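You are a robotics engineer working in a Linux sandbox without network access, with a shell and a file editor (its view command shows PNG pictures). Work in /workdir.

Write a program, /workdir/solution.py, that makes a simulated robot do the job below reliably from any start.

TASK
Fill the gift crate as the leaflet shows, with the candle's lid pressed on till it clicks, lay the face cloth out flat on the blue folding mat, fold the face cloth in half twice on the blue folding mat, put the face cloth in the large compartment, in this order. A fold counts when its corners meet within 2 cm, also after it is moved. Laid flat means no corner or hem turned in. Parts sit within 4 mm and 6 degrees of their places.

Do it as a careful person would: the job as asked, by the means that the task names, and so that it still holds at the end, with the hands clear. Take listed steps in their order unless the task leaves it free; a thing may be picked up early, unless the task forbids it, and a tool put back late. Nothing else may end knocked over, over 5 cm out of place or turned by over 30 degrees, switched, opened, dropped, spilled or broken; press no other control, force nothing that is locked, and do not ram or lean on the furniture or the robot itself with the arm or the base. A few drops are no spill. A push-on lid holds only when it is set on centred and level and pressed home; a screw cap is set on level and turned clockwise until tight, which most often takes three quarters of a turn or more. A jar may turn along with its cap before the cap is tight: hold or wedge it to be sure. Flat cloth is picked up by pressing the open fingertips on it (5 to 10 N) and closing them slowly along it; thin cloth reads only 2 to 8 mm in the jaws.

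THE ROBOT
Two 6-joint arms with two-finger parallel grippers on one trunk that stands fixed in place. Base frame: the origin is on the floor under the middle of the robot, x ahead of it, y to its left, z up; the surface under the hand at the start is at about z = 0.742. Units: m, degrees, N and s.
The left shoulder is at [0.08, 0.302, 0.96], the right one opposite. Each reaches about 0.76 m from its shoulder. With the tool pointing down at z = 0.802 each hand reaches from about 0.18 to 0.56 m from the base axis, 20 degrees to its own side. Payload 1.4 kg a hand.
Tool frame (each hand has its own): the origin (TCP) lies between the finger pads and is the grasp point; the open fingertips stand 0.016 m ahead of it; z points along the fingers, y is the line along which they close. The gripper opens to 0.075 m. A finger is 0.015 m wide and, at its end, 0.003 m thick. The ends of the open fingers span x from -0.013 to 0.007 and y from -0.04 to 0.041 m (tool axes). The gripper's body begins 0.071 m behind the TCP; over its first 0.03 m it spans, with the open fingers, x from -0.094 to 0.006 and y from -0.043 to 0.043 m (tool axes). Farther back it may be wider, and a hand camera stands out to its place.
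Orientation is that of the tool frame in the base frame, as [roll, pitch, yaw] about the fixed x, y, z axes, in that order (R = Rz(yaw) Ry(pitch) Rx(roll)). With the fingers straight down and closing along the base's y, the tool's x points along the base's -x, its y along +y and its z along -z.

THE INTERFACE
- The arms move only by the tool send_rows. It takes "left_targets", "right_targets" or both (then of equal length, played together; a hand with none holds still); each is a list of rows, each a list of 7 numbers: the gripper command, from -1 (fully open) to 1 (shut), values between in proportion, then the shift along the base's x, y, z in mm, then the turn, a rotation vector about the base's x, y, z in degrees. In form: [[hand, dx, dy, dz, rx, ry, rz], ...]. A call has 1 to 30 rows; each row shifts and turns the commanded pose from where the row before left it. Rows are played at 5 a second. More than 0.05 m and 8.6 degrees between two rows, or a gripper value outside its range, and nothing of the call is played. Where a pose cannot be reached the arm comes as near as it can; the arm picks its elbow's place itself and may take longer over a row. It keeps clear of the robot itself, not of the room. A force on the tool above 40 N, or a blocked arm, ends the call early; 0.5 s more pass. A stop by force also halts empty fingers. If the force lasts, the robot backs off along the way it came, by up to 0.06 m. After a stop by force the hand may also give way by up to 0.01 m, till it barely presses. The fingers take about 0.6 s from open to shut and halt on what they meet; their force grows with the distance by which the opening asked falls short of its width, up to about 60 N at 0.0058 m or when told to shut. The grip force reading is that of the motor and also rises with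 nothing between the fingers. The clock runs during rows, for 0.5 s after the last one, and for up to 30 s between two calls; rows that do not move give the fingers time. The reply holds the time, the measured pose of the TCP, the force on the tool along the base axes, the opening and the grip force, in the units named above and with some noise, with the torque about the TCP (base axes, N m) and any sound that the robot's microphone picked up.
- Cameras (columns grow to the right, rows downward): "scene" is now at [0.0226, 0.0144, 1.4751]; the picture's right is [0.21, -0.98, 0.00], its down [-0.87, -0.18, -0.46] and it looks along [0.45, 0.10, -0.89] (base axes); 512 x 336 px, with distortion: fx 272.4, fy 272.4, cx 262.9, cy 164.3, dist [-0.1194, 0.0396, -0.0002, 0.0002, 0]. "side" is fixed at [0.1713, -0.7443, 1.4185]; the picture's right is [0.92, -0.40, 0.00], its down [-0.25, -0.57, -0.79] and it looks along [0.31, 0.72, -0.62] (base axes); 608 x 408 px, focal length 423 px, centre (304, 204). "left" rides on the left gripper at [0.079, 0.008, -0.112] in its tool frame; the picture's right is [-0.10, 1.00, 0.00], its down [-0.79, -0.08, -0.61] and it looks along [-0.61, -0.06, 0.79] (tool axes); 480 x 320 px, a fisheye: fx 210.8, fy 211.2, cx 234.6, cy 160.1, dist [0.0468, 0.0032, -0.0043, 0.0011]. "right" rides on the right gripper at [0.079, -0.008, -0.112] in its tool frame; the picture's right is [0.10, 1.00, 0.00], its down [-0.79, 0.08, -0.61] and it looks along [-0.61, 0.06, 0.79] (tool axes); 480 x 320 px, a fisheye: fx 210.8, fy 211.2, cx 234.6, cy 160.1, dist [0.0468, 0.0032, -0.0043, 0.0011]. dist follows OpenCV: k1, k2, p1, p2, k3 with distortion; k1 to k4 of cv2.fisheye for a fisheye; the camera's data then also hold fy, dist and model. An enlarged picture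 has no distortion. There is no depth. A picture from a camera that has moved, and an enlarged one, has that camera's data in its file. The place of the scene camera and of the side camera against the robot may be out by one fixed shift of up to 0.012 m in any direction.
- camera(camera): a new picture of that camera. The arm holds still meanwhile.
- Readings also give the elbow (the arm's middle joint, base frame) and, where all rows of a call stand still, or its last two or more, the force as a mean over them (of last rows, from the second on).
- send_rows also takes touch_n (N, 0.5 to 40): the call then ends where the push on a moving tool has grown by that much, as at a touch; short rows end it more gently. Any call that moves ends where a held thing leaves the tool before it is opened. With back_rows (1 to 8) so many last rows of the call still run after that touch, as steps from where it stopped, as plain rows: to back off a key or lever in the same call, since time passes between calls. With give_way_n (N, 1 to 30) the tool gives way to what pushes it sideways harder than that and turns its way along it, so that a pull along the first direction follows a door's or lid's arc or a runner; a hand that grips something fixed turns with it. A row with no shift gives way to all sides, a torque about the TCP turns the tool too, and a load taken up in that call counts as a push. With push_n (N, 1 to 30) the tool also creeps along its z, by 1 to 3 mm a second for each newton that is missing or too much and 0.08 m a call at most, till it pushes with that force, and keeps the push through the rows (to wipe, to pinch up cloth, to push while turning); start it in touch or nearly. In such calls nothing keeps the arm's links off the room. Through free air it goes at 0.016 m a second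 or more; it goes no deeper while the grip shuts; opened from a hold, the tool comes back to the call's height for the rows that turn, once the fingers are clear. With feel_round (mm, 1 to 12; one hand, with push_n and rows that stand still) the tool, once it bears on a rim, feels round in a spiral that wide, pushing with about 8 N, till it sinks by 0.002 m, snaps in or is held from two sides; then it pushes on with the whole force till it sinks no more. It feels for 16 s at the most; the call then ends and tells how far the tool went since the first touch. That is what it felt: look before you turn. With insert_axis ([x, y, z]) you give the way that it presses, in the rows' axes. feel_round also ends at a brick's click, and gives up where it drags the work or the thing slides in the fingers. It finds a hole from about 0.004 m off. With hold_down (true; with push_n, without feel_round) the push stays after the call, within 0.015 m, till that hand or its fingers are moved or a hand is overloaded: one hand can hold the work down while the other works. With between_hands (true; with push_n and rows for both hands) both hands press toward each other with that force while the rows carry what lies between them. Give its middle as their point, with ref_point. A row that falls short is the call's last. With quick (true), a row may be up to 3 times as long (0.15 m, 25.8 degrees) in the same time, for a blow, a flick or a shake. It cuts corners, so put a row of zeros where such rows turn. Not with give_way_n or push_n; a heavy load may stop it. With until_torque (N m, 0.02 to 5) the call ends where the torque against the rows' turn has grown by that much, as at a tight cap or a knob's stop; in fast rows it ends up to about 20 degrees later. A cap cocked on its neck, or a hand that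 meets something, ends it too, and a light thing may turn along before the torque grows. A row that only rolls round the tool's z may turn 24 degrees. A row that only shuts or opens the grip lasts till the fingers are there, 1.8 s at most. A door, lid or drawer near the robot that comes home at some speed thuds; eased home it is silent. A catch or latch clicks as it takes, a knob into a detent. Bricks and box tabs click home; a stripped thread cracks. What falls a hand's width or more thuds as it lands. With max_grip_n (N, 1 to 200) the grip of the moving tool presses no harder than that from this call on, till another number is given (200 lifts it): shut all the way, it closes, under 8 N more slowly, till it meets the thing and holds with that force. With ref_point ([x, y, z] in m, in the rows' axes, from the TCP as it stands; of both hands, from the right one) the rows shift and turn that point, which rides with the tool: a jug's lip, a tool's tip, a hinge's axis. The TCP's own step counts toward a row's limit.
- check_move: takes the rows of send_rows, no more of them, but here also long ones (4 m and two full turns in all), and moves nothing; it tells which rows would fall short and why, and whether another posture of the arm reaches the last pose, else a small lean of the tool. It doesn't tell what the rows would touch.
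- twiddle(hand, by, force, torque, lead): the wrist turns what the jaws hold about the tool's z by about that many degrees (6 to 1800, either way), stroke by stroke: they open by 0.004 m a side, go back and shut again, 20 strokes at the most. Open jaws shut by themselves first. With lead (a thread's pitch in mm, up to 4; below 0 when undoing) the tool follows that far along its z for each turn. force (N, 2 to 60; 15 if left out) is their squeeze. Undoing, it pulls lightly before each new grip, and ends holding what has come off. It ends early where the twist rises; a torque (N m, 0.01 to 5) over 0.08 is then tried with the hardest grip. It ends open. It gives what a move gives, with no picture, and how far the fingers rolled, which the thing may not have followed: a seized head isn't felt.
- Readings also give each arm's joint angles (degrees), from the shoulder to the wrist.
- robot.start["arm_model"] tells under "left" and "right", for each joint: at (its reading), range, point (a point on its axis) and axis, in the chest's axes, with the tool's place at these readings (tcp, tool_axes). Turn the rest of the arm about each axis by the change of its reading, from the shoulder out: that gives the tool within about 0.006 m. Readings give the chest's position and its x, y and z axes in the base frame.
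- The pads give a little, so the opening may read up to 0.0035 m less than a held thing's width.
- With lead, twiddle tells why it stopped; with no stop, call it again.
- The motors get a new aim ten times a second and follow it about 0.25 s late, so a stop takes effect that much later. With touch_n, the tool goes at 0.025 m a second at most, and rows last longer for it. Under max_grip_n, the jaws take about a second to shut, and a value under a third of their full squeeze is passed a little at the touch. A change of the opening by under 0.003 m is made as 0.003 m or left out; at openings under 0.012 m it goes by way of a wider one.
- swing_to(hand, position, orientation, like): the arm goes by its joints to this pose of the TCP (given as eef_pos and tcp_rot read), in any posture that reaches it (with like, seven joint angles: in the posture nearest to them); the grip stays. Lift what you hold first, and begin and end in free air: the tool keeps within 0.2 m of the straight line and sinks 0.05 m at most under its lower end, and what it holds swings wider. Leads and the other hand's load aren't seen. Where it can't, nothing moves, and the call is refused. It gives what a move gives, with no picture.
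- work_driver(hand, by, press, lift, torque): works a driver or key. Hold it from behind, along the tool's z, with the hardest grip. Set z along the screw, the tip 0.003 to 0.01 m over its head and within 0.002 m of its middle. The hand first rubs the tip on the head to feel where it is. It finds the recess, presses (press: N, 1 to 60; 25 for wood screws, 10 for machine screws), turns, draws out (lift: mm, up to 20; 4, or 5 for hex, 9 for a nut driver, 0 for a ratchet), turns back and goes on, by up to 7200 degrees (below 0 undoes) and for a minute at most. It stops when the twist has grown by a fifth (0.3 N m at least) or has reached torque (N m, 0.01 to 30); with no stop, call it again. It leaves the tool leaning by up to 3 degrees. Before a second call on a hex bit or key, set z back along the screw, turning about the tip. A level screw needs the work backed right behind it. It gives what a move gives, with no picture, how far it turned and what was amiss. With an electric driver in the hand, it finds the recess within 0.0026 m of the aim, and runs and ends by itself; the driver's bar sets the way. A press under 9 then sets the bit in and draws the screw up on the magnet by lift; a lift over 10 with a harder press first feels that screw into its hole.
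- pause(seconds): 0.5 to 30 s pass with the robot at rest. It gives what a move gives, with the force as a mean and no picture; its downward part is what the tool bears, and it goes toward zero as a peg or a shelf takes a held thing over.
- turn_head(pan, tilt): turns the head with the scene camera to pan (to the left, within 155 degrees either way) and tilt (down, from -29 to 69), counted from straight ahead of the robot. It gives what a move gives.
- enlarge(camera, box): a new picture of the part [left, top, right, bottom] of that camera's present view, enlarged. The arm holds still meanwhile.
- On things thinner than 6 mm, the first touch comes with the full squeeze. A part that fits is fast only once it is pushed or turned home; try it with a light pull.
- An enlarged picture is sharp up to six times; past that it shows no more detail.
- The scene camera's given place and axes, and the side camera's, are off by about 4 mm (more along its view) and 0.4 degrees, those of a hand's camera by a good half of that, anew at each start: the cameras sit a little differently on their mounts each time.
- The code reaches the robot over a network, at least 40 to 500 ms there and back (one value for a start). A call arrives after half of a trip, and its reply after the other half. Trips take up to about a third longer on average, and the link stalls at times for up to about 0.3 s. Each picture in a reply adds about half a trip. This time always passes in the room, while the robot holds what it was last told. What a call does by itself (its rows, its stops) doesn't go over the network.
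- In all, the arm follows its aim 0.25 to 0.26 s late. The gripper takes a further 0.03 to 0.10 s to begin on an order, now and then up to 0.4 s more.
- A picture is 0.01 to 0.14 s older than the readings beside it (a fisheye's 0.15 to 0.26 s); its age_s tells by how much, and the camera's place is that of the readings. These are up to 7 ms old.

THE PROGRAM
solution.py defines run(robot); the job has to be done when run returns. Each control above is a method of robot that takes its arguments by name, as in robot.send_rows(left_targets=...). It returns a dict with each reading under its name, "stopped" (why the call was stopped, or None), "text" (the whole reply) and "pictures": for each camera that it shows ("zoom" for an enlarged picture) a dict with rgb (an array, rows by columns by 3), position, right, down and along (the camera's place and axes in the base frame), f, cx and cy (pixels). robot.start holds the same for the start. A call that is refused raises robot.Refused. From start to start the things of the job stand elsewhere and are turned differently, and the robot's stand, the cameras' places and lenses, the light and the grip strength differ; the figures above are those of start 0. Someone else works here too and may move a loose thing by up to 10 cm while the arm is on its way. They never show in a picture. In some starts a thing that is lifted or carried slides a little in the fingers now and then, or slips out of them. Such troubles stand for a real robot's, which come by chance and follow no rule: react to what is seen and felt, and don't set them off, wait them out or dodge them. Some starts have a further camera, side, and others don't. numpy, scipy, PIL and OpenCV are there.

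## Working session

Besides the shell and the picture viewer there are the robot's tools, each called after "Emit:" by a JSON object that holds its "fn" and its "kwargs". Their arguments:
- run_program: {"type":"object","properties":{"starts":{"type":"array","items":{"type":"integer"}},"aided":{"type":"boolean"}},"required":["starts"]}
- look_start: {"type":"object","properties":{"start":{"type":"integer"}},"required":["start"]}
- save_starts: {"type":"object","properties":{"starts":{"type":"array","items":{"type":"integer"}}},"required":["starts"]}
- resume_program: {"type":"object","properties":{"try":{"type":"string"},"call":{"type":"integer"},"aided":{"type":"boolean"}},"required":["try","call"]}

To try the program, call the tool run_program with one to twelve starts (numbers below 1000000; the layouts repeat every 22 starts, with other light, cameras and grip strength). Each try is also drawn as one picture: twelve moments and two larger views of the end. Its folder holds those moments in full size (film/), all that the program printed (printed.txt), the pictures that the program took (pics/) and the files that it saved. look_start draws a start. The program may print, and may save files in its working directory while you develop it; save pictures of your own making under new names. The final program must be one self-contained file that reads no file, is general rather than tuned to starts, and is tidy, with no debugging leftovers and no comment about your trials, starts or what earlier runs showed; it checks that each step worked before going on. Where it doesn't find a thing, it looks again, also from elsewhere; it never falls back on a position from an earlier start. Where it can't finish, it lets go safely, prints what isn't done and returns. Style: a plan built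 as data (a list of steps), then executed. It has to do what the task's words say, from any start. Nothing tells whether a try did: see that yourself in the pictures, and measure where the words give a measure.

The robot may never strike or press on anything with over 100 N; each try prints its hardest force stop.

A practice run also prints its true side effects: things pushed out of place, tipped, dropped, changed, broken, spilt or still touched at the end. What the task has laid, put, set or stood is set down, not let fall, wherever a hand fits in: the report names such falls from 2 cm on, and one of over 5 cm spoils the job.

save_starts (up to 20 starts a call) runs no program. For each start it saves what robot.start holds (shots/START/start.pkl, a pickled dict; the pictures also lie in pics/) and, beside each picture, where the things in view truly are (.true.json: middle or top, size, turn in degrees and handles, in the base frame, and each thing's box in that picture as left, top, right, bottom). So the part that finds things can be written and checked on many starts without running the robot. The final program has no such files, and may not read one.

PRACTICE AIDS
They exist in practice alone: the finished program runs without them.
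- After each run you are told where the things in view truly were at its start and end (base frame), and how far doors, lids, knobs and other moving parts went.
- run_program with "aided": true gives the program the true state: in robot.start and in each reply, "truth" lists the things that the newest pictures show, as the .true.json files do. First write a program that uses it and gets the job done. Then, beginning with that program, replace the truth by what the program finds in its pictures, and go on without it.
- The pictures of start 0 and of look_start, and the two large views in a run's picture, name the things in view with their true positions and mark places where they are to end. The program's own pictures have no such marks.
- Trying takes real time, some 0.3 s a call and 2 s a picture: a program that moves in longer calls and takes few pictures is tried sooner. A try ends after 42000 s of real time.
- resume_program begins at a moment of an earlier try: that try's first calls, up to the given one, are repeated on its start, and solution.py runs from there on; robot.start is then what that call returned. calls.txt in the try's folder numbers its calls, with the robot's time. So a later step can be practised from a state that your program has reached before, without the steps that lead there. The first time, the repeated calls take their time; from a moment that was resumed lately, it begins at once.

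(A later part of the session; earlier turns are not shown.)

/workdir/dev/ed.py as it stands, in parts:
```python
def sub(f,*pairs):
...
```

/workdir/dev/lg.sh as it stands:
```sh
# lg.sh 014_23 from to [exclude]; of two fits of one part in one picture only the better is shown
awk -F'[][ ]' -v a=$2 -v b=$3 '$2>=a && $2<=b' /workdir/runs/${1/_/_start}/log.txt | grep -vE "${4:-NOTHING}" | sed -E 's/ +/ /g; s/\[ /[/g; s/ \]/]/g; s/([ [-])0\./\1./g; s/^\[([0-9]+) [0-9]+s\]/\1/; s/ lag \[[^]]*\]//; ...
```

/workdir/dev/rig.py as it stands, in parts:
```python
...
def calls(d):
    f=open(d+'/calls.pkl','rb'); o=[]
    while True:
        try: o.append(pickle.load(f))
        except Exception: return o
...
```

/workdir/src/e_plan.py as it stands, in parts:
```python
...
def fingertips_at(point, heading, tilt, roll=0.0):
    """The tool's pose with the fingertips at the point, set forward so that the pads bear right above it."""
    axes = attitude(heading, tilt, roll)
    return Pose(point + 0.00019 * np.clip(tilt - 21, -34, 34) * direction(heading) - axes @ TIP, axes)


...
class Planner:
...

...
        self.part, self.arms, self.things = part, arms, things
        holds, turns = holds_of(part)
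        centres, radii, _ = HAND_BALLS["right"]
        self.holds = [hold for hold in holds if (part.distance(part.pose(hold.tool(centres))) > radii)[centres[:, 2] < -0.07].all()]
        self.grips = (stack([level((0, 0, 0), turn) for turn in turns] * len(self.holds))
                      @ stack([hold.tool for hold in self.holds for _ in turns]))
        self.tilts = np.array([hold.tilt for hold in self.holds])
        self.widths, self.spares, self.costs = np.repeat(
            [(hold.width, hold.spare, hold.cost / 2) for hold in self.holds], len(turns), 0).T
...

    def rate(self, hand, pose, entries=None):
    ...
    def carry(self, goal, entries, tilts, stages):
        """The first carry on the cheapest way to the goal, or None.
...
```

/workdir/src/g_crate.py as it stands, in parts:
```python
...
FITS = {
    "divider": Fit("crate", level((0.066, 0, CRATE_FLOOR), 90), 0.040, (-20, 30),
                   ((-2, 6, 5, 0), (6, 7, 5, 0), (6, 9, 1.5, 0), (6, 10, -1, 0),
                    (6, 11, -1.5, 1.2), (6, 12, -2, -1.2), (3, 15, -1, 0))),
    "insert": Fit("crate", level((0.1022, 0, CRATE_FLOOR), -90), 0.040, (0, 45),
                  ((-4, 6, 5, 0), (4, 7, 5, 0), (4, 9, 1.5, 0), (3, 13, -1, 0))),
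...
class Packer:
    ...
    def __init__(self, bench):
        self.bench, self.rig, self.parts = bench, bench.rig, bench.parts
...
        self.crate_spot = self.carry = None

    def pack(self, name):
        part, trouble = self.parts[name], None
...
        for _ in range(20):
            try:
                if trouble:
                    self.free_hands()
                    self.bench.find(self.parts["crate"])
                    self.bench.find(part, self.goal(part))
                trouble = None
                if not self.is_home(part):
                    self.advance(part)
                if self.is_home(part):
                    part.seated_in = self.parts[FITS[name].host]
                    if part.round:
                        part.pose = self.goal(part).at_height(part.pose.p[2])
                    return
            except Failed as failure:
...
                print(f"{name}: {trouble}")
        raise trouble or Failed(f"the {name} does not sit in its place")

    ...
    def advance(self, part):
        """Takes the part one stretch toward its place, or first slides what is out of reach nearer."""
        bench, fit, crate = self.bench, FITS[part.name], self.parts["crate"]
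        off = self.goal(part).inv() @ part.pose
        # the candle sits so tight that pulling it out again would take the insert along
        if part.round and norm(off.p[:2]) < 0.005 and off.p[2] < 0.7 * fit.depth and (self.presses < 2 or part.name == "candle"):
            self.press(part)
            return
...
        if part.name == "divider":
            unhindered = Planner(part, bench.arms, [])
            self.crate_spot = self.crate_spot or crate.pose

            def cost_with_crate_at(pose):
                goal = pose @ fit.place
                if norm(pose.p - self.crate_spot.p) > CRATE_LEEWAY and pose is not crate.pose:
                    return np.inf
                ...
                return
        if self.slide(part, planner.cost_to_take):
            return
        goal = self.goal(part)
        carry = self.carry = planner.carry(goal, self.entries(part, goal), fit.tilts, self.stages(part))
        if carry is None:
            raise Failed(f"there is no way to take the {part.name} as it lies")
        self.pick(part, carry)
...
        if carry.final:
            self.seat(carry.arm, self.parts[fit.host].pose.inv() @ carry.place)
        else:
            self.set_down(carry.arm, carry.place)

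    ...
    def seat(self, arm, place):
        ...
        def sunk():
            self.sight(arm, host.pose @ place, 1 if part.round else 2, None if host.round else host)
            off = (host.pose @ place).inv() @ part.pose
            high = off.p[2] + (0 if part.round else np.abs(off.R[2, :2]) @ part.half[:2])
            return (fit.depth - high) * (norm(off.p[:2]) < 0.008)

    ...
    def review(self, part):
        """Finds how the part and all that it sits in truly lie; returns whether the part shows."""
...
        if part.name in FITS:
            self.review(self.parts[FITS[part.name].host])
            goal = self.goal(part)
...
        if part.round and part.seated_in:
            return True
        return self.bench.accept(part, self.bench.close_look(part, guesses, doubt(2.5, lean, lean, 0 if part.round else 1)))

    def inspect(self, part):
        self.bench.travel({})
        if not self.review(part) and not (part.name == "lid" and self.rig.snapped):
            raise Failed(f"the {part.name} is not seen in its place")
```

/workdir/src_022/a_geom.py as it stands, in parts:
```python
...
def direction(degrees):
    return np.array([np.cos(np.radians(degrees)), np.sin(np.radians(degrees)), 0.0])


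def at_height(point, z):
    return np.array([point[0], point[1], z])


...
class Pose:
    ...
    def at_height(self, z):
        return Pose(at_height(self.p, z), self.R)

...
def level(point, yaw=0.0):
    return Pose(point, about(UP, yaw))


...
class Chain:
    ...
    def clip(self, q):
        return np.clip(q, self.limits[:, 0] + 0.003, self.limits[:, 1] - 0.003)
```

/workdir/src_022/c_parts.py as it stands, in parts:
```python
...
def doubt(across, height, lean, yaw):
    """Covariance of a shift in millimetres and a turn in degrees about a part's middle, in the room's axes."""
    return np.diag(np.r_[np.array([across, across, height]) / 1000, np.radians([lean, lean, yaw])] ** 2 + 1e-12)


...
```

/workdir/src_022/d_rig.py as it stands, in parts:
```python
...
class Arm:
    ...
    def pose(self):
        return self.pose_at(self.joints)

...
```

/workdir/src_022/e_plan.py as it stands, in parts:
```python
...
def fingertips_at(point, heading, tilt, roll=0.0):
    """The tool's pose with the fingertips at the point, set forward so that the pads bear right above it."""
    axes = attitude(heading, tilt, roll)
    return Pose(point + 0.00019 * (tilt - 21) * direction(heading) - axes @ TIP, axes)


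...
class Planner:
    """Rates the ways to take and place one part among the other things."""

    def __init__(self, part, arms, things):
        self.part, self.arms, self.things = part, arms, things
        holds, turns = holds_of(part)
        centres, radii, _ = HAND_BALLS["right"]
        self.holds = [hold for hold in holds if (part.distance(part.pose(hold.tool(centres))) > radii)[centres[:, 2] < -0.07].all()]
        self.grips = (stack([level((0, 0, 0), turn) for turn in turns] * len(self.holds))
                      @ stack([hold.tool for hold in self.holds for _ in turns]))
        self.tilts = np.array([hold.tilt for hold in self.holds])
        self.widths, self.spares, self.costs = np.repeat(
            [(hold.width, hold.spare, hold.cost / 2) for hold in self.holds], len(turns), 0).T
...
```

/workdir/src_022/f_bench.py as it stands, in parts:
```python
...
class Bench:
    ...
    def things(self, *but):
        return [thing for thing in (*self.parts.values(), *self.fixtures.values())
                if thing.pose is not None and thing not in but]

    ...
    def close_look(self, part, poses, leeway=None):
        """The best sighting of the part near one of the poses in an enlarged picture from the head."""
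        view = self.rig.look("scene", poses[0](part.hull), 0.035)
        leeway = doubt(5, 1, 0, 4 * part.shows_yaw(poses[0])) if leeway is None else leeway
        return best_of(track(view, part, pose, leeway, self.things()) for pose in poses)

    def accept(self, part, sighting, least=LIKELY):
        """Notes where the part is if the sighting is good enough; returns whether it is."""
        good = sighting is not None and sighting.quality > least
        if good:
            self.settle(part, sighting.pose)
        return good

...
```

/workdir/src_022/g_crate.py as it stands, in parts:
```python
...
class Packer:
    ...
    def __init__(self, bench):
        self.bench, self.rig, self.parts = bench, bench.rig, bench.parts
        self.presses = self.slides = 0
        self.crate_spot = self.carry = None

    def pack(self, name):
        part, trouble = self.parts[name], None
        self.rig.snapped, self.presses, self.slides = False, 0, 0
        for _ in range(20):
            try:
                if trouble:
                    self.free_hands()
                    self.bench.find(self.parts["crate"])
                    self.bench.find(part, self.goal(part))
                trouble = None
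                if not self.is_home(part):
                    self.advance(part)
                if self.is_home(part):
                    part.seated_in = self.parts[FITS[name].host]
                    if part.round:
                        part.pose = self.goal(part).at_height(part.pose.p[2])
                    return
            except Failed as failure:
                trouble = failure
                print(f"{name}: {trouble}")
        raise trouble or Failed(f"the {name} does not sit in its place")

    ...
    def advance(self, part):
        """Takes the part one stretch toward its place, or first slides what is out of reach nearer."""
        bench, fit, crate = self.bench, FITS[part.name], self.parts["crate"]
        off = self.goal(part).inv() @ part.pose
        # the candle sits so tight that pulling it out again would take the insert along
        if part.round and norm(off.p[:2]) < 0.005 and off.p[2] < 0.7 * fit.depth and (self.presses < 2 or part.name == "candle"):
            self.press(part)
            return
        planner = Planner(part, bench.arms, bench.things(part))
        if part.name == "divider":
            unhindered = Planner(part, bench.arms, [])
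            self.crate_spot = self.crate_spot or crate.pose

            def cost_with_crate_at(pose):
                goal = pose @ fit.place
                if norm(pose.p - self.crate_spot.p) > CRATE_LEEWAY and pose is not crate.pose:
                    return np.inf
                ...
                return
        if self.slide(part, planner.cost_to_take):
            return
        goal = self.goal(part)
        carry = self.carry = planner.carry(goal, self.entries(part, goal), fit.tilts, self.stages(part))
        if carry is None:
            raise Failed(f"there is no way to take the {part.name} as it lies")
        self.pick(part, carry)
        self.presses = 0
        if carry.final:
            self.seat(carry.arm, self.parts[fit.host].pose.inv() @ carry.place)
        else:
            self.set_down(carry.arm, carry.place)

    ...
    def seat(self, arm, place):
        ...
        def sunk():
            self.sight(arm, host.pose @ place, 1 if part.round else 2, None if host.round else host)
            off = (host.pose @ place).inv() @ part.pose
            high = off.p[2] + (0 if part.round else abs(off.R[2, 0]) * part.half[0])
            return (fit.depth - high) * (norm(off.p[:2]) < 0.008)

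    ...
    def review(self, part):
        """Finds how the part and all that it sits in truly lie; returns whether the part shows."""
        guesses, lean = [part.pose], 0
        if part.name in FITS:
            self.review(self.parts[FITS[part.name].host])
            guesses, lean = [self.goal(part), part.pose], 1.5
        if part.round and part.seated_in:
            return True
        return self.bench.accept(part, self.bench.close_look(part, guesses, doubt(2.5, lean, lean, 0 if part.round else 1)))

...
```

```bash
cd /workdir/dev; python - <<'E'
from ed import sub
sub('src/e_plan.py',
'0.00019 * (tilt - 21) * direction(heading)','0.00019 * np.clip(tilt - 21, -34, 34) * direction(heading)',
'''    """Rates the ways to take and place one part among the other things."""

    def __init__(self, part, arms, things):
''','''    """Rates the ways to take and place one part among the other things. After failed tries it favours other holds."""

    def __init__(self, part, arms, things, failures=0):
''',
'''for hold in self.holds], len(turns), 0).T
''','''for hold in self.holds], len(turns), 0).T
        self.costs += np.clip(failures - 1, 0, 3) * (np.random.default_rng(failures).random(len(self.costs)) < 0.93)
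''')
sub('src/g_crate.py',
'self.presses = self.slides = 0\n','self.presses = self.slides = self.failures = 0\n',
'self.rig.snapped, self.presses, self.slides = False, 0, 0','self.rig.snapped, self.presses, self.slides, self.failures = False, 0, 0, 0',
'''                trouble = failure
''','''                trouble, self.failures = failure, self.failures + 1
''',
'planner = Planner(part, bench.arms, bench.things(part))','planner = Planner(part, bench.arms, bench.things(part), self.failures)',
'''        self.presses = 0
        if carry.final:''','''        self.presses = self.failures = 0
        if carry.final:''',
'abs(off.R[2, 0]) * part.half[0])','np.abs(off.R[2, :2]) @ part.half[:2])',
('        guesses, lean = [part.pose], 0\n','    def inspect'),
'''        guesses, lean = [level(at_height(part.pose.p, TABLE_Z), part.pose.yaw)], 0
        if part.name in FITS:
            self.review(self.parts[FITS[part.name].host])
            goal = self.goal(part)
            guesses, lean = ([guesses[0].at_height(goal.p[2])], 0) if part.seated_in else ([goal, part.pose], 1.5)
        if part.round and part.seated_in:
            return True
        return self.bench.accept(part, self.bench.close_look(part, guesses, doubt(2.5, lean, lean, 0 if part.round else 1)))

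''')
E
bash lg.sh 022_277 24 200 'spot|travel|CHECK|grip \{| r z|divider q' | awk '{k=$1" "$2" "$3; if(k!=p)print; p=k}' | cut -c1-105
```

```text
25 crate q .90 [.1 -1.4 .6] .3° err [.8 -1.6 -.5] yaw -.1 lean .3/0
28 FIND crate
30 crate q .93 [9.2 -.7 -] .4° err [.8 - -1.1] yaw .5 lean .0/0
30 SLIDE crate right [-107.6 .4 30] [.21 -.06 -.98] [-10  ] to [.478 -.387 .739] 0
32 crate q .90 [1.8 -2.2 2.2] .5° err [2.6 -2.2 1.1] yaw .2 lean .4/0
35 FIND crate
37 crate q .92 [6.7 -.3 ] .2° err [.5 -.4 -1.1] yaw -.4 lean .0/0
37 PICK divider right hd -5 tilt 20 -> hd 120 tilt 20 tip [-35.2  34] w .006 final False
41 SET_DOWN
45 LET_GO
47 PICK divider right hd 120 tilt -30 -> hd 90 tilt -30 tip [-44.7  34] w .006 final True
51 SEAT
53 crate q .87 [1.6 -.8 .9] .1° err [2.1 -1.2 -.3] yaw -.3 lean .1/0
54 crate q .90 [-2.1 1.2 -] .0° err [-  -.3] yaw -.4 lean .1/0
54 rel [-2.3 1.8 70.3] lean 5.3 yaw -.1
56 crate q .85 [-1.1 1.3 -.8] .1° err [1 .1 -1.1] yaw -.3 lean .2/0
57 crate q .90 [-.3 -.5 -] .1° err [.7 -.3 -1.1] yaw -.4 lean .2/0
57 rel [1.3 3 60.3] lean 5.3 yaw .4
59 crate q .87 [.1 -.6 .6] .1° err [1.2 -.5 -.5] yaw -.3 lean .3/0
60 crate q .91 [-.8 .3 -] .1° err [.3 -.2 -.5] yaw -.4 lean .3/0
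60 rel [-1.7 3.9 52.3] lean 5.8 yaw .5
62 crate q .89 [.1 1 .8] .2° err [1.2 .5 .2] yaw -.2 lean .4/0
63 crate q .91 [-1.3 -.4 -] .2° err [- .1 .2] yaw -.5 lean .4/0
63 rel [-.8 .5 50.6] lean 5.2 yaw -.4
65 crate q .85 [-.3 -2.9 -1.7] .5° err [.9 -.4 -1.4] yaw .3 lean .4/0
66 crate q .73 [.8 .2 -] .0° err [1.8 -.3 -1.4] yaw .3 lean .4/0
66 rel [-2 .6 22.9] lean 1.3 yaw .1
68 crate q .87 [.4 .8 .2] .0° err [1.4 .4 -1.3] yaw .3 lean .4/0
69 crate q .71 [.4 -.6 -] .0° err [1.7 -.2 -1.3] yaw .2 lean .4/0
69 rel [-1.3 -.9 3.3] lean .7 yaw -.1
69 LET_GO
73 crate q .94 [-.4 -.7 -] .0° err [1 -.3 -1.3] yaw .3 lean .4/0
74 HOME divider [-.4 -1.4 ] {'centre': [.562, -.383, .772], 'yaw': 90.0, 'tilt': 0, 'foot_top_z': [.746, 
74 PACK insert
74 SLIDE insert right [64.4 2.6 20] [.74 -.21 -.64] [-97.1 -70.5 ] to [.675 -.533 .739] -159
76 insert q .93 [1.1 -1 -.4] .1° err [2 -.5 -.9] yaw -.2 lean .1/0
79 FIND insert
81 insert q .94 [6.9 -3.8 -.5] 3.3° err [1.1 -.7 -1.1] yaw -.4 lean .0/0
81 PICK insert right hd 17 tilt 45 -> hd 60 tilt 45 tip [70.4  12] w .052 final False
83 insert q .93 [1.2 -1.5 -1.1] .1° err [2.3 -2.1 -2.1] yaw -.4 lean .1/0
85 SET_DOWN
87 insert q .64 [.1 -.1 1.4] 1.1° err [-1.2 1.7 .8] yaw -.0 lean .8/1
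88 LET_GO
90 PICK insert right hd -30 tilt 25 -> hd 0 tilt 25 tip [-8 .8 16] w .032 final True
92 insert q .90 [1.6 1.6 1.1] .7° err [.7 2.8 .4] yaw -.8 lean 1.1/1
94 SEAT
96 insert q .94 [-.4 1 -.5] .6° err [1.6  .1] yaw -.5 lean 5.0/5
96 crate q .13 [ -5.8 1.2] .0° err [27 -15 -.1] yaw -6.7 lean .4/0
96 rel [-.5 -1.2 64.7] lean 4.7 yaw .2
96 PRINT insert: the crate is no longer where it was
96 FREE_HANDS
98 SET_DOWN
100 insert q .95 [.4 .3 -2.1] 3.6° err [-.9 3.2 .9] yaw .3 lean 3.4/3
101 LET_GO
103 FIND crate
105 crate q .54 [-9.5 10.5 -1.1] 6.2° err [17.5 1.2 -2.3] yaw -.5 lean .4/0
109 crate q .42 [-1.7 -.3 -.3] .0° err [45.8 5.6 -.6] yaw -.5 lean .0/0
128 crate q .54 [5.3 .7 .2] 1.9° err [-2.3 24.9 -.1] yaw -.3 lean .0/0
132 FIND insert
133 insert q .92 [2.1 -3.2 -1.9] .0° err [1.2 .3 -1.3] yaw .3 lean .4/0
133 PICK insert right hd 30 tilt 20 -> hd 6 tilt 20 tip [-8 -.2 16] w .032 final True
135 insert q .93 [-2.2 2.4 1.5] .4° err [-1.1 2.7 .2] yaw .2 lean .1/0
137 SEAT
139 insert q .95 [.3 .7 -3.5] 2.0° err [1.9 .8 .3] yaw -.4 lean 5.7/5
139 crate q .64 [-.1 1 2.4] .1° err [17.4 2.2 .1] yaw -.6 lean .4/0
139 rel [.5 -5.9 59.4] lean 5.4 yaw .2
141 insert q .94 [ .1 -] .1° err [2.3 .3 -.6] yaw .3 lean 5.4/5
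141 crate q .66 [ -.2 -.4] .1° err [17.4 2 -.3] yaw -.5 lean .4/0
141 rel [1.5 -3.3 54.9] lean 5.1 yaw -.2
143 insert q .95 [-.2  .7] .5° err [1.2 .2 -3.1] yaw -.8 lean .9/1
143 crate q .66 [- .2 -2.3] .0° err [17.4 2.2 -2.6] yaw -.5 lean .4/0
143 rel [.5 1.5 39.6] lean 1.0 yaw -.3
145 insert q .94 [.3  -.1] .3° err [2.6 .2 -1.5] yaw -.6 lean 1.3/1
145 crate q .64 [- .4 1.6] .2° err [17.3 2.6 -1] yaw -.7 lean .3/0
145 rel [.9 2.6 48.7] lean 1.5 yaw .0
147 insert q .95 [  -] .1° err [2.6 .7 -.5] yaw -.6 lean 5.2/5
147 crate q .62 [ -.3 .6] .1° err [17.4 2.4 -.4] yaw -.7 lean .4/0
147 rel [-.2 -2.9 53.9] lean 4.8 yaw .1
149 insert q .94 [-.2 .1 .1] 1.2° err [.7 - -3.5] yaw .1 lean 1.1/1
149 crate q .69 [- .1 -2.5] .0° err [17.4 2.5 -2.9] yaw -.7 lean .4/0
149 rel [-2 1.3 39.4] lean 1.1 yaw -.2
151 insert q .94 [.4 - -.1] .4° err [4 .2 .7] yaw -.7 lean 1.6/2
151 crate q .61 [.1 -.8 3.1] .1° err [17.4 1.6 .2] yaw -.8 lean .4/0
151 rel [-1.8 3.9 42.5] lean 1.9 yaw .1
153 insert q .95 [- - ] .1° err [6.1 .7 1] yaw -.6 lean 5.0/5
153 crate q .71 [- .1 .6] .1° err [17.4 1.8 .8] yaw -.7 lean .4/0
153 rel [-1.9 -4.3 49.1] lean 4.6 yaw .1
155 insert q .95 [ - -] .0° err [6.8 - 1.6] yaw -.6 lean 5.4/5
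155 crate q .72 [ -.4 .3] .1° err [17.5 1.4 1.1] yaw -.6 lean .4/0
155 rel [-1.2 -3.9 49.3] lean 5.0 yaw .1
157 insert q .95 [- - ] .0° err [5.2 .9 .9] yaw .1 lean 5.6/5
157 crate q .70 [- .3 -.5] .2° err [17.4 1.7 .6] yaw -.5 lean .4/0
157 rel [-.7 -4.5 54.1] lean 5.2 yaw -.4
159 insert q .95 [.1 .2 .2] .7° err [4.6 -.4 -2.3] yaw -.7 lean 1.3/1
159 crate q .61 [ -.1 -2.3] .0° err [17.5 1.6 -1.7] yaw -.5 lean .4/0
159 rel [3.9 -.5 39.3] lean 1.3 yaw -.2
161 insert q .94 [-.1 -.1 ] .0° err [7 - .4] yaw -.5 lean 1.1/2
161 crate q .67 [- .1 1.7] .1° err [16.4 1.7 ] yaw -.6 lean .4/0
161 rel [-5.1 2.3 47.2] lean 1.5 yaw .1
163 insert q .96 [.1 - -] .1° err [5.6 .5 -.6] yaw -.6 lean 5.2/5
163 crate q .68 [ -.2 ] .1° err [16.5 1.5 ] yaw -.6 lean .4/0
163 rel [-.2 -2.5 53.2] lean 4.8 yaw -.0
165 insert q .94 [-.3 .1 .1] .3° err [4.2 .1 -2.5] yaw -.6 lean .7/1
165 crate q .61 [-.1 .8 -2] .2° err [16.4 2.3 -2] yaw -.8 lean .4/0
165 rel [.3 1.7 39.3] lean .5 yaw .2
167 insert q .95 [.3 - -.1] .4° err [5 .5 -.7] yaw -.1 lean 1.0/1
167 crate q .66 [.1 -.9 3.2] .1° err [16.5 1.4 1.2] yaw -.6 lean .4/0
167 rel [-6 5.2 45.9] lean 1.3 yaw .5
169 insert q .95 [-  -] .0° err [5.9 .3 .4] yaw .3 lean 5.5/5
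169 crate q .62 [- .4 -.7] .1° err [16.4 1.7 .5] yaw -.5 lean .4/0
169 rel [-.9 -3.1 54.8] lean 5.2 yaw -.2
171 insert q .94 [-.1 - .8] .7° err [4.7 -.2 -2.4] yaw -.7 lean 1.1/1
171 crate q .66 [ -.2 -2.3] .1° err [16.5 1.5 -1.9] yaw -.6 lean .3/0
171 rel [-2.1 1 39.3] lean 1.0 yaw -.1
173 insert q .95 [.3  -.1] .3° err [5 -.2 -.8] yaw -.5 lean 1.5/1
173 crate q .67 [- .1 1.2] .0° err [16.4 1.6 -.7] yaw -.6 lean .3/0
173 rel [-5.7 3 49.7] lean 1.5 yaw .1
173 PRINT insert: the insert has shifted too far in the jaws
173 FREE_HANDS
175 SET_DOWN
177 insert q .93 [- -.1 .2] .4° err [-1.5 2.9 .8] yaw .2 lean .8/1
178 LET_GO
180 FIND crate
182 crate q .90 [-15.9 -1.9 -1.2] .1° err [.6 -.3 -1.9] yaw -.4 lean .3/0
182 FIND insert
183 insert q .90 [1.8 -3.2 -1.9] .1° err [.9 .2 -1.4] yaw -.2 lean .3/0
183 PICK insert right hd 37 tilt 20 -> hd 6 tilt 20 tip [-8 -.2 16] w .032 final True
185 insert q .92 [-2.3 2.6 1.5] .4° err [-1.4 2.9 .1] yaw -.3 lean .2/0
187 SEAT
189 insert q .95 [1.6 1.4 .5] .9° err [1.4 .4 ] yaw -.2 lean 5.2/5
189 crate q .72 [-.1 .7 1.5] .2° err [.5 .4 -.4] yaw -.6 lean .4/0
189 rel [.6 -3.5 65.3] lean 4.9 yaw .4
191 insert q .93 [  -] .0° err [1.6 .7 -.2] yaw -.6 lean 5.4/5
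191 crate q .72 [- .1 .2] .1° err [.5 .6 -.2] yaw -.6 lean .4/0
191 rel [1.8 -2.5 52.7] lean 5.0 yaw -.1
193 insert q .93 [-  ] .0° err [1.5 .3 -.5] yaw -.7 lean 5.3/5
193 crate q .75 [ -.3 -.6] .0° err [.5 .3 -.8] yaw -.5 lean .4/0
193 rel [.6 -2.7 55.1] lean 5.0 yaw -.2
195 insert q .95 [-.4 - .2] .6° err [.5 .6 -.6] yaw -.7 lean .8/1
195 crate q .82 [-.1 .8 -.2] .0° err [.4 1.1 -1] yaw -.5 lean .4/0
195 rel [-.7 1 25.1] lean 1.1 yaw -.2
197 insert q .70 [-.1 -.1 -] .2° err [.3 .2 -.7] yaw -.4 lean .3/0
197 crate q .75 [-.8 -.4 .1] .2° err [-.3 .8 -.9] yaw -.6 lean .3/0
197 rel [1.1 .1 -.1] lean .1 yaw .2
197 LET_GO
```

```bash
cd /workdir/dev; cat > mv.py <<'E'
"""mv.py 022_277 name: changes of a thing's true pose"""
from rig import *
C=calls('../runs/'+sys.argv[1].replace('_','_start')); last=None; ln=0
for n,(name,k,r) in enumerate(C):
    for t in r.get('truth',[]):
        if sys.argv[2] in t['name']:
            c=np.array(t['centre'])
            if last is None or np.abs(c-last).max()>.0025: print(ln,'->',n,name,c,t['yaw'],t.get('tilt')); last=c
            ln=n
E
python mv.py 022_277 'gift crate';  bash lg.sh 022_277 76 96 'spot|travel|CHECK|grip \{|divider q' | grep ' r z'; python mv.py 022_273 'cork'|head -5;  bash lg.sh 022_273 264 290 'spot|travel|CHECK|grip \{|crate q|insert q' | awk '{k=$1" "$2" "$3; if(k!=p)print; p=k}' | cut -c1-125; sed -n '/^def doubt/,$p' ../src/c_parts.py
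```

```text
0 -> 0 start [ 0.53  -0.38   0.763] -90.0 0
26 -> 27 send_rows [ 0.509 -0.38   0.763] -90.0 0
27 -> 28 send_rows [ 0.499 -0.381  0.763] -90.0 0
34 -> 35 send_rows [ 0.496 -0.381  0.763] -89.0 0
85 -> 86 send_rows [ 0.47  -0.374  0.763] -83.0 0
77 r z .7693 off [-.7 1.1 1.5] [.1 - .4] F [-4 1 2] o .0
78 r z .7693 off [.3 .6 -.4] [.2 -.4 .1] F [4 -2 -1] o .0
79 r z .8043 off [1.2 .2 .9] [-.3 -.3 -.1] F [ - -1] o .0
84 r z .7624 off [-.7 1.5 .2] [.4 .2 .1] F [-2 1 1] o .0699
88 r z .7633 off [-.4 .9 .9] [.7 -.2 .4] F [1  1] o .0515
90 r z .7928 off [3.8 1.3 2.7] [.3 -1 -] F [- - -2] o .0676
93 r z .7750 off [.9 -.2 -.2] [- -.2 .4] F [-  1] o .0465
0 -> 0 start [ 0.747 -0.381  0.753] -156.0 0
95 -> 96 send_rows [ 0.698 -0.392  0.753] -157.0 0
110 -> 111 send_rows [ 0.7   -0.39   0.758] -156.0 1
111 -> 112 send_rows [0.392 0.015 0.779] -120.0 0
113 -> 114 send_rows [0.389 0.013 0.755] -119.0 0
265 l z .8320 off [1.5 -1.8 .5] [-.4 -.3 ] F [1  -1] o .0493
265 PICK bath salts right hd 40 tilt 40 -> hd 39 tilt 39 tip [3.6  47] w .034 final True
267 bath salts q .81 [2 2.5 -1.5] .6° err [-1 1.3 1.9] lean .3/0
268 r z .8040 off [-.8 -.7 -.2] [-.1 .3 -.2] F [-1 -1 2] o .0508
269 SEAT
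271 bath salts q .87 [-.8 .5 -.6] .7° err [4.7 -1.3 1.7] lean 18.0/18
271 rel [-5.8 1.5 32] lean 17.3 
272 r z .8416 off [-.2 -.2 .2] [-.2 -.1 ] F [-5 1 -] o .0331
273 bath salts q .78 [-.4 -.5 .3] .5° err [8.8 -3.1 1.8] lean 19.1/19
273 rel [-7 -.2 25.2] lean 18.3 
274 r z .8413 off [-1.3 -.5 -3.4] [.1 .1 .3] F [-13 2 -1] o .0331
275 bath salts q .74 [-.2 -.2 .2] .3° err [13.7 -2.5 4.7] lean 20.6/20
275 rel [-8.3 -.4 16.4] lean 19.8 
276 ! send_rows stopped in row 2 (right hand): the force on the tool passed its limit at 40 N (the readings are from after th
276 PRINT bath salts: the right hand was stopped: stopped in row 2 (right hand): the force on the tool passed its limit at 40
276 FREE_HANDS
279 SET_DOWN
281 bath salts q .73 [.1 .3 .1] .7° err [ .5 2.3] lean 1.7/2
282 r z .8021 off [-1.5 -1.9 .9] [-.5 .6 -.1] F [-4 -4 10] o .0331
282 LET_GO
284 r z .8282 off [2.7 1.2 1] [.5 -.5 -.2] F [-1 - -2] o .0493
284 FIND crate
286 FIND bath salts
287 bath salts q .62 [.1 -1.9 -.1] .0° err [-.7 -.1 .5] lean 1.5/0
288 bath salts q .18 [-7 4.2 -.3] .0° err [190.7 -313.2 16] lean .8/0
def doubt(across, height, lean, yaw):
    """Covariance of a shift in millimetres and a turn in degrees about a part's middle, in the room's axes."""
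    return np.diag(np.r_[np.array([across, across, height]) / 1000, np.radians([lean, lean, yaw])] ** 2 + 1e-12)


def displaced(part, pose, twist):
    middle, turn = pose(part.middle), rotation(twist[3:])
    return Pose(turn @ (pose.p - middle) + middle + twist[:3], turn @ pose.R)


def edge_profiles(view, part, guess, twist, others, spread):
    """Searches across each visible edge of the part.

    Gives how a twist moves the edges, in pixels, and for every offset searched the way to the nearest edge seen.
    """
    pose = displaced(part, guess, twist)
    points, along = part.edges(pose, view.pose.p, others, twist[:3] * bool(part.seated_in))
    pixels = view.project(points)
    keep = view.contains(pixels, 4) & ~view.lookup(view.fingers, pixels)
    points, along, pixels = points[keep], along[keep], pixels[keep]
    if len(points) < 20:
        return None, None
    tangent = unit(view.project(points + 1e-4 * along) - pixels)
    normal = tangent[:, ::-1] * (1, -1)
    per_shift = np.stack([dot(view.project(points + 1e-5 * e) - pixels, normal) / 1e-5 for e in np.eye(3)], 1)
    slope = np.c_[per_shift, np.cross(points - pose(part.middle), per_shift)]
    reach = int(min(3 * norm(slope @ spread).max(), 90)) + 5
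    offsets = np.arange(-reach - 1, reach + 2)
    grid = (pixels[:, None] + offsets[:, None] * normal[:, None]).astype(np.float32)
    right, down = (cv2.remap(image, grid[..., 0], grid[..., 1], cv2.INTER_LINEAR) for image in view.gradients)
    strength, sideways = (norm(right * d[:, :1, None] + down * d[:, 1:, None]) for d in (normal, tangent))
    before, here, after = strength[:, :-2], strength[:, 1:-1], strength[:, 2:]
    peak = ((here > before) & (here >= after) & (here > view.grain) & (here > 2 * sideways[:, 1:-1])
            & (here > 0.45 * ndimage.maximum_filter1d(here, 9)))
    places = offsets[1:-1] + (after - before) / (2 * np.maximum(2 * here - before - after, 1e-9))
    below = np.maximum.accumulate(np.where(peak, places, -1e3), 1) - offsets[1:-1]
    above = np.minimum.accumulate(np.where(peak, places, 1e3)[:, ::-1], 1)[:, ::-1] - offsets[1:-1]
    return slope, np.where(np.abs(below) < np.abs(above), below, above)


def best_twist(slope, gaps, spread):
    """Random search, coarse to fine, for the twist that brings most edges onto edges in the picture."""
    random = np.random.default_rng(0)
    rows = thin_out(np.arange(len(gaps)), 140)
    moves, reach, misses = (slope @ spread)[rows], gaps.shape[1] // 2, np.abs(gaps)
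    best = np.zeros((1, 6))
    for size in (1.2, 0.5, 0.25, 0.12, 0.06):
        tries = np.r_[best, best[random.integers(len(best), size=900)] + size * random.normal(size=(900, 6))]
        at = np.clip(np.rint(tries @ moves.T).astype(int) + reach, 0, 2 * reach)
        tolerance = max(1.5, size * reach / 7)
        cost = np.minimum(misses[rows, at] / tolerance, 1).mean(1) + 0.004 * dot(tries, tries)
        best = tries[np.argsort(cost)[:15]]
    return spread @ best[0]


def track(view, part, guess, uncertainty, others=()):
    """Fits the part's edges to the picture, starting from a guess with that covariance."""
    spread, twist = np.linalg.cholesky(uncertainty), np.zeros(6)
    others = [other for other in others if other is not part and other.pose is not None]
    for share, tolerance in ((1, 0), (0.3, 0), (0, 3.0), (0, 2.0), (0, 1.5), (0, 1.5)):
        slope, gaps = edge_profiles(view, part, guess, twist, others, spread * share)
        if slope is None:
            return Sighting(guess, 0.0, len(part.hull))
        if share:
            twist = twist + best_twist(slope, gaps, spread * share)
            continue
        gap = gaps[:, gaps.shape[1] // 2]
        blur = np.maximum(1, 0.00025 * norm(slope[:, :3]))
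        weighted = slope.T * np.maximum(1 - (gap / (1.5 * tolerance * blur)) ** 2, 0) ** 2 / (1.5 * blur) ** 2
        prior = np.linalg.inv(uncertainty)
        twist = twist + np.linalg.solve(weighted @ slope + prior, weighted @ gap - prior @ twist)
    return Sighting(displaced(part, guess, twist), (np.abs(gap) < 1.3 * blur).sum() / (len(gap) + 10), len(gap))


# colours that may be mistaken for one another
LOOKALIKES = {"cork": ("wood",), "orange": ("wood", "cork"), "gold": ("wood", "cork", "gold"), "white": ("wood", "white")}


def silhouette(view, points):
    mask = np.zeros(view.rgb.shape[:2], np.uint8)
    return cv2.fillConvexPoly(mask, cv2.convexHull(np.rint(view.project(points)).astype(np.int32)), 1) > 0


def resting_poses(part, fallen):
    """The ways in which the part may stand or lie on the table, with its middle over the origin."""
    if fallen:
        return [part.resting(UP * TABLE_Z, about(UP, yaw) @ about(EX, 90)) for yaw in range(0, 360, 12 if part.round else 8)]
    yaws = {"crate": range(-30, 31, 5), "divider": range(-90, 90, 6), "insert": range(-90, 90, 9)}
    return [level(UP * (TABLE_Z + HOLDER_FLOOR * (part.name == "divider")), yaw) for yaw in yaws.get(part.name, [0])]


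def half_turns(part, pose, upright):
    """The pose, and the other poses that give the part about the same outline."""
    axes = {"crate": [], "divider": [], "lid": [], "insert": [UP, EX, EY]}.get(part.name, [EY])
    poses = [pose] + [displaced(part, pose, np.r_[0, 0, 0, np.pi * pose.R @ axis]) for axis in axes]
    return [pose for pose in poses if pose.lean < 45 or not upright]


def rough_poses(view, part, others, fallen):
    """Poses at which the part's outline fits a patch of its colour, best first."""
    mask = view.mask(part.colour) & ~view.mask("table")
    for other in others:
        if other is not part and other.pose is not None and other.colour in LOOKALIKES.get(part.colour, ()):
            mask &= ~silhouette(view, other.pose(other.hull))
    count, labels, stats, centres = cv2.connectedComponentsWithStats(grow(mask, 5).astype(np.uint8))
    found = []
    for blob in 1 + np.argsort(-stats[1:, 4])[:12]:
        for rest in resting_poses(part, fallen):
            middle = rest(part.middle)
            spot = view.on_plane(centres[blob], middle[2])
            outline = view.project(rest(part.hull) + spot - middle) - centres[blob]
            outline = cv2.convexHull(np.rint(outline).astype(np.int32))
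            area, size = cv2.contourArea(outline), np.abs(outline).max() + 6
            if norm(spot[:2]) > 1.05 or area < 12 or stats[blob, 4] < 0.15 * area:
                break
            inside = cv2.fillConvexPoly(np.zeros((2 * size + 1,) * 2, np.uint8), outline + size, 1) > 0
            ring = grow(inside, 11) & ~inside
            kernel = (inside / inside.sum() - ring / ring.sum()).astype(np.float32)
            left, top, width, height = stats[blob, :4]
            window = np.pad(mask, size)[top:top + height + 2 * size, left:left + width + 2 * size]
            _, score, _, at = cv2.minMaxLoc(cv2.matchTemplate(window.astype(np.float32), kernel, cv2.TM_CCORR))
            if score > 0.2:
                found.append((score, rest.shifted(view.on_plane(np.add(at, (left, top)), middle[2]) - middle)))
    poses = []
    for _, pose in sorted(found, key=lambda item: -item[0]):
        if all(norm(pose(part.middle) - other(part.middle)) > 0.02 or abs(wrap(pose.angle_to(other), 180)) > 20 for other in poses):
            poses.append(pose)
    return poses[:3]


def spot(view, part, others, upright):
    """The best sighting of the part anywhere in the picture, upright or any way up; or None."""
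    poses = rough_poses(view, part, others, False) + ([] if upright else rough_poses(view, part, others, True))
    sightings = [track(view, part, pose, doubt(6, 1, 0, 5 * part.shows_yaw(pose)), others)
                 for rough in poses for pose in half_turns(part, rough, upright)]
    sightings = [sighting for sighting in sightings if view.contains(view.project(sighting.pose(part.hull))).mean() > 0.85]
    for twin in (other for other in others if other.colour == part.colour and other is not part):
        sightings = [sighting for sighting in sightings if np.median(twin.distance(sighting.pose(part.hull))) > 0.015]
    return best_of(sightings)
```

```bash
cd /workdir/dev; bash lg.sh 022_273 269 277 'spot|CHECK|grip \{' | awk '{k=$1" "$2" "$3; if(k!=p)print; p=k}'; python - <<'E'
from rig import *
C=calls('../runs/022_start273')
for n in range(268,278):
    name,k,r=C[n]
    if 'right_eef_pos' in r: print(n,r['right_eef_pos'],r['right_joint angles'],r['right_wrist_force'],r['right_wrist_torque'],r['right_elbow'],[t['centre'] for t in r['truth'] if 'salts' in t['name']])
E
python show.py 3 0.9 022_273:271,273,275
```

```text
269 SEAT
270 travel r [.585 -.32 .851] m 6.4 o .0331
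271 bath salts q .87 [-.8 .5 -.6] .7° err [4.7 -1.3 1.7] lean 18.0/18
271 insert q .85 [2.4 -1.6 3.6] .4° err [4.1 -2.3 1.1] yaw -.3 lean .8/0
271 rel [-5.8 1.5 32] lean 17.3 
272 r z .8416 off [-.2 -.2 .2] [-.2 -.1 ] F [-5 1 -] o .0331
273 bath salts q .78 [-.4 -.5 .3] .5° err [8.8 -3.1 1.8] lean 19.1/19
273 insert q .86 [3.7 -.4 .1] .1° err [7.8 -2.6 1.2] yaw -.3 lean .8/0
273 rel [-7 -.2 25.2] lean 18.3 
274 r z .8413 off [-1.3 -.5 -3.4] [.1 .1 .3] F [-13 2 -1] o .0331
275 bath salts q .74 [-.2 -.2 .2] .3° err [13.7 -2.5 4.7] lean 20.6/20
275 insert q .52 [-1.6 1.2 -.1] .1° err [6.2 -1.5 1.1] yaw -.2 lean .8/0
275 rel [-8.3 -.4 16.4] lean 19.8 
276 ! send_rows stopped in row 2 (right hand): the force on the tool passed its limit at 40 N (the readings are from after the sto
276 PRINT bath salts: the right hand was stopped: stopped in row 2 (right hand): the force on the tool passed its limit at 40 N (t
276 FREE_HANDS
268 [0.377, 0.0297, 0.8183] [46.9, 26.9, 0.0, 120.4, -11.3, 93.6, 5.9] [-0.6, -1.3, 1.5] [0.01, 0.08, 0.02] [0.1551, -0.1981, 1.1951] [[0.39, 0.018, 0.773]]
269 [0.3781, 0.0303, 0.8184] [46.9, 27.0, 0.0, 120.6, -12.0, 93.8, 5.5] [0.1, -0.1, 3.2] [-0.06, 0.12, 0.02] [0.1551, -0.1981, 1.1951] [[0.39, 0.018, 0.773]]
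270 [0.6003, -0.311, 0.8556] [-6.0, 62.4, 0.0, 39.1, 62.3, 65.0, -37.8] [-5.2, 1.0, -1.6] [-0.03, 0.05, -0.05] [0.3129, -0.327, 1.082] [[0.589, -0.306, 0.819]]
272 [0.605, -0.3125, 0.8489] [-6.1, 66.9, 0.0, 31.9, 65.9, 64.9, -38.5] [-4.9, 0.7, -0.5] [-0.04, -0.05, -0.03] [0.3211, -0.328, 1.064] [[0.589, -0.306, 0.812]]
274 [0.6086, -0.313, 0.8452] [-6.3, 69.8, 0.0, 27.0, 68.0, 64.2, -38.7] [-13.4, 2.1, -1.4] [-0.03, -0.03, 0.02] [0.326, -0.3303, 1.0509] [[0.581, -0.306, 0.8]]
276 [0.6044, -0.3109, 0.8369] [-6.3, 70.1, 0.0, 28.3, 67.8, 63.8, -38.6] [-30.5, 4.6, -2.7] [0.01, 0.1, -0.01] [0.3271, -0.329, 1.05] [[0.581, -0.305, 0.799]]
277 [0.6046, -0.311, 0.8372] [-6.3, 70.4, 0.0, 27.6, 68.2, 63.8, -38.6] [-13.2, 2.3, -0.9] [-0.03, 0.06, 0.0] [0.3268, -0.33, 1.0489] [[0.581, -0.305, 0.799]]
3
```

View /workdir/view/a.png

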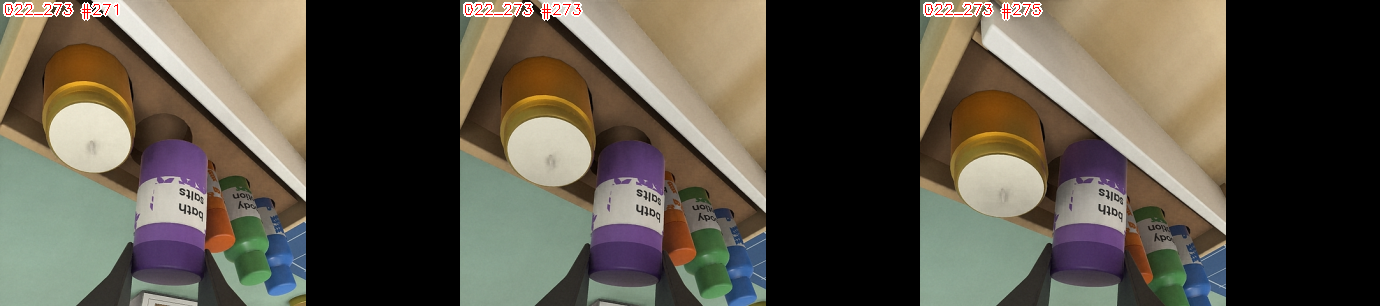

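```bash
cd /workdir/dev; python - <<'E'
from rig import *
C=calls('../runs/022_start273')
for n in range(270,279):
    name,k,r=C[n]
    if 'right_eef_pos' in r: print(n,r['clock'],r['right_eef_pos'],r['right_tcp_rot'],r['chest position'],np.array(k['right_targets']).sum(0)[1:].round(1) if 'right_targets' in k else '',[(t['centre'],t.get('tilt')) for t in r['truth'] if 'salts' in t['name'] or 'gift' in t['name']])
    else: p=list(r['pictures'].values())[0]; print(n,np.array(p['position']),np.array(p['along']),[(t['centre'],t.get('tilt')) for t in r['truth'] if 'salts' in t['name']])
print(C[276][2]['text'][:300])
print([(t['name'],t.get('centre')) for t in C[0][2]['truth'] if t.get('centre',[0,1])[1]<-.1])
E
bash lg.sh 022_273 294 312 'spot|CHECK|grip \{' | awk '{k=$1" "$2" "$3; if(k!=p)print; p=k}' | sed -n '/SEAT/,$p'
```

```text
270 446.0 [0.6003, -0.311, 0.8556] [170.2, 28.0, -147.1] [-0.0, 0.0002, 0.96] [ 224.5 -340.9   37.6   -4.1   16.8   -2.1] [([0.589, -0.306, 0.819], 18), ([0.481, -0.282, 0.763], 0)]
271 [ 0.5124 -0.3996  0.9151] [ 0.6493  0.6511 -0.3931] [([0.589, -0.306, 0.819], 18)]
272 448.6 [0.605, -0.3125, 0.8489] [169.9, 27.5, -146.7] [-0.0, 0.0002, 0.96] [-0.5 -1.3 -8.   0.1  1.8  0.5] [([0.589, -0.306, 0.812], 19), ([0.481, -0.282, 0.763], 0)]
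273 [ 0.5181 -0.4017  0.9092] [ 0.6373  0.6573 -0.4023] [([0.588, -0.306, 0.812], 19)]
274 450.8 [0.6086, -0.313, 0.8452] [169.3, 27.9, -146.7] [-0.0, 0.0002, 0.96] [ 2.9  0.1 -0.6  0.5 -0.2 -0.1] [([0.581, -0.306, 0.8], 20), ([0.481, -0.282, 0.763], 0)]
275 [ 0.5186 -0.4026  0.8999] [ 0.6257  0.6657 -0.4067] [([0.581, -0.306, 0.8], 20)]
276 452.5 [0.6044, -0.3109, 0.8369] [168.0, 27.0, -147.4] [-0.0, 0.0002, 0.96] [ 5.1  5.4  7.1  0.1 -1.7 -0.4] [([0.581, -0.305, 0.799], 21), ([0.481, -0.282, 0.763], 0)]
277 453.9 [0.6046, -0.311, 0.8372] [167.9, 27.1, -147.4] [-0.0, 0.0002, 0.96]  [([0.581, -0.305, 0.799], 21), ([0.481, -0.282, 0.763], 0)]
278 455.4 [0.59, -0.3101, 0.883] [168.2, 26.6, -147.3] [-0.0, 0.0002, 0.96] [-16.6   1.1  47.8  -0.4   0.8  -0.4] [([0.573, -0.306, 0.847], 21), ([0.481, -0.282, 0.763], 0)]
clock: 452.5
left_eef_pos: [0.2677, 0.5133, 0.9569]
left_tcp_rot: [179.3, 13.2, -177.5]
left_wrist_force: [0.1, 0.0, 0.7]
left_wrist_torque: [0.01, -0.03, -0.02]
left_opening: 0.0493
left_grasp_force: 0.1
left_joint angles: [-44.9, 3.3, 0.0, 105.5, 60.9, 81.7, -41.5]
left_elbow: [0.0852, 0.3249, 1.2
[('crate divider', [0.441, -0.428, 0.771]), ('cork insert', [0.747, -0.381, 0.753]), ('gift crate', [0.48, -0.28, 0.763]), ('divider holder', [0.441, -0.428, 0.748])]
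296 SEAT
297 travel r [.586 -.317 .859] m 19.7 o .0328
298 bath salts q .85 [-.1 .6 -.5] .6° err [2 -.7 2.2] lean 18.3/19
298 insert q .77 [.4 -.9 .9] .5° err [1.9 -.8 1.1] yaw -.7 lean .8/0
298 rel [-2.3 2.5 33.4] lean 17.6 
299 r z .8475 off [.9 .4 1.9] [- -.5 .1] F [- 1 ] o .0328
300 bath salts q .81 [-.1  .1] .1° err [1.9 -.8 .3] lean 18.2/19
300 insert q .78 [-.6 .5 -.9] .1° err [1.3 -.3 .2] yaw -.6 lean .8/0
300 rel [.2 -.2 27.5] lean 17.6 
301 r z .8466 off [.7 -.4 -.7] [ -.1 ] F [4  -] o .0328
302 bath salts q .84 [  ] .0° err [2.2 -.3 -] lean 18.4/19
302 insert q .77 [.1 -.1 -.4] .1° err [1.4 -.4 -.2] yaw -.6 lean .8/0
302 rel [-.7 -.5 24.5] lean 17.9 
303 r z .8308 off [-2.4 .4 -1.9] [.1 .8 -.1] F [3  -2] o .0328
304 bath salts q .83 [-1.1 -.1 .3] .7° err [-.3 -.6 .2] lean 2.1/2
304 insert q .31 [-.5  -.4] .1° err [.9 -.4 -.6] yaw -.8 lean .8/0
304 rel [-1.5 .2 5.2] lean 1.5 
305 r z .8230 off [-2 -.2 .7] [.3 .8 -.3] F [-3  4] o .0328
306 bath salts q .85 [-.2  .1] .1° err [-.5 -.5 .1] lean 1.5/1
306 insert q .24 [-.9 -.2 -.3] .2° err [.5 -.6 -.5] yaw -.8 lean .7/0
306 rel [-1.4 .4 ] lean 1.0 
306 LET_GO
308 r z .8436 off [2.1 -.2 1] [-.2 -.4 .1] F [1 1 -2] o .0389
310 crate q .88 [.3 .4 ] .0° err [.7 .4 -1.3] yaw -.2 lean .0/0
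311 insert q .61 [1.9 1.3 .4] .3° err [.7 .4 -.9] yaw -.3 lean .2/0
312 bath salts q .82 [-1.9 1.3 2.6] 1.0° err [-2.3 1.3 2] lean 1.1/0
312 HOME bath salts [ - 2.6] {'centre': [.586, -.306, .789], 'yaw': -112.0, 'tilt': 0, 'foot_top_z': [.758, .82]}
312 PACK lid
312 PICK lid left hd -20 tilt 45 -> hd -40 tilt 45 tip [4.6  4] w .039200000000000006 final False
```

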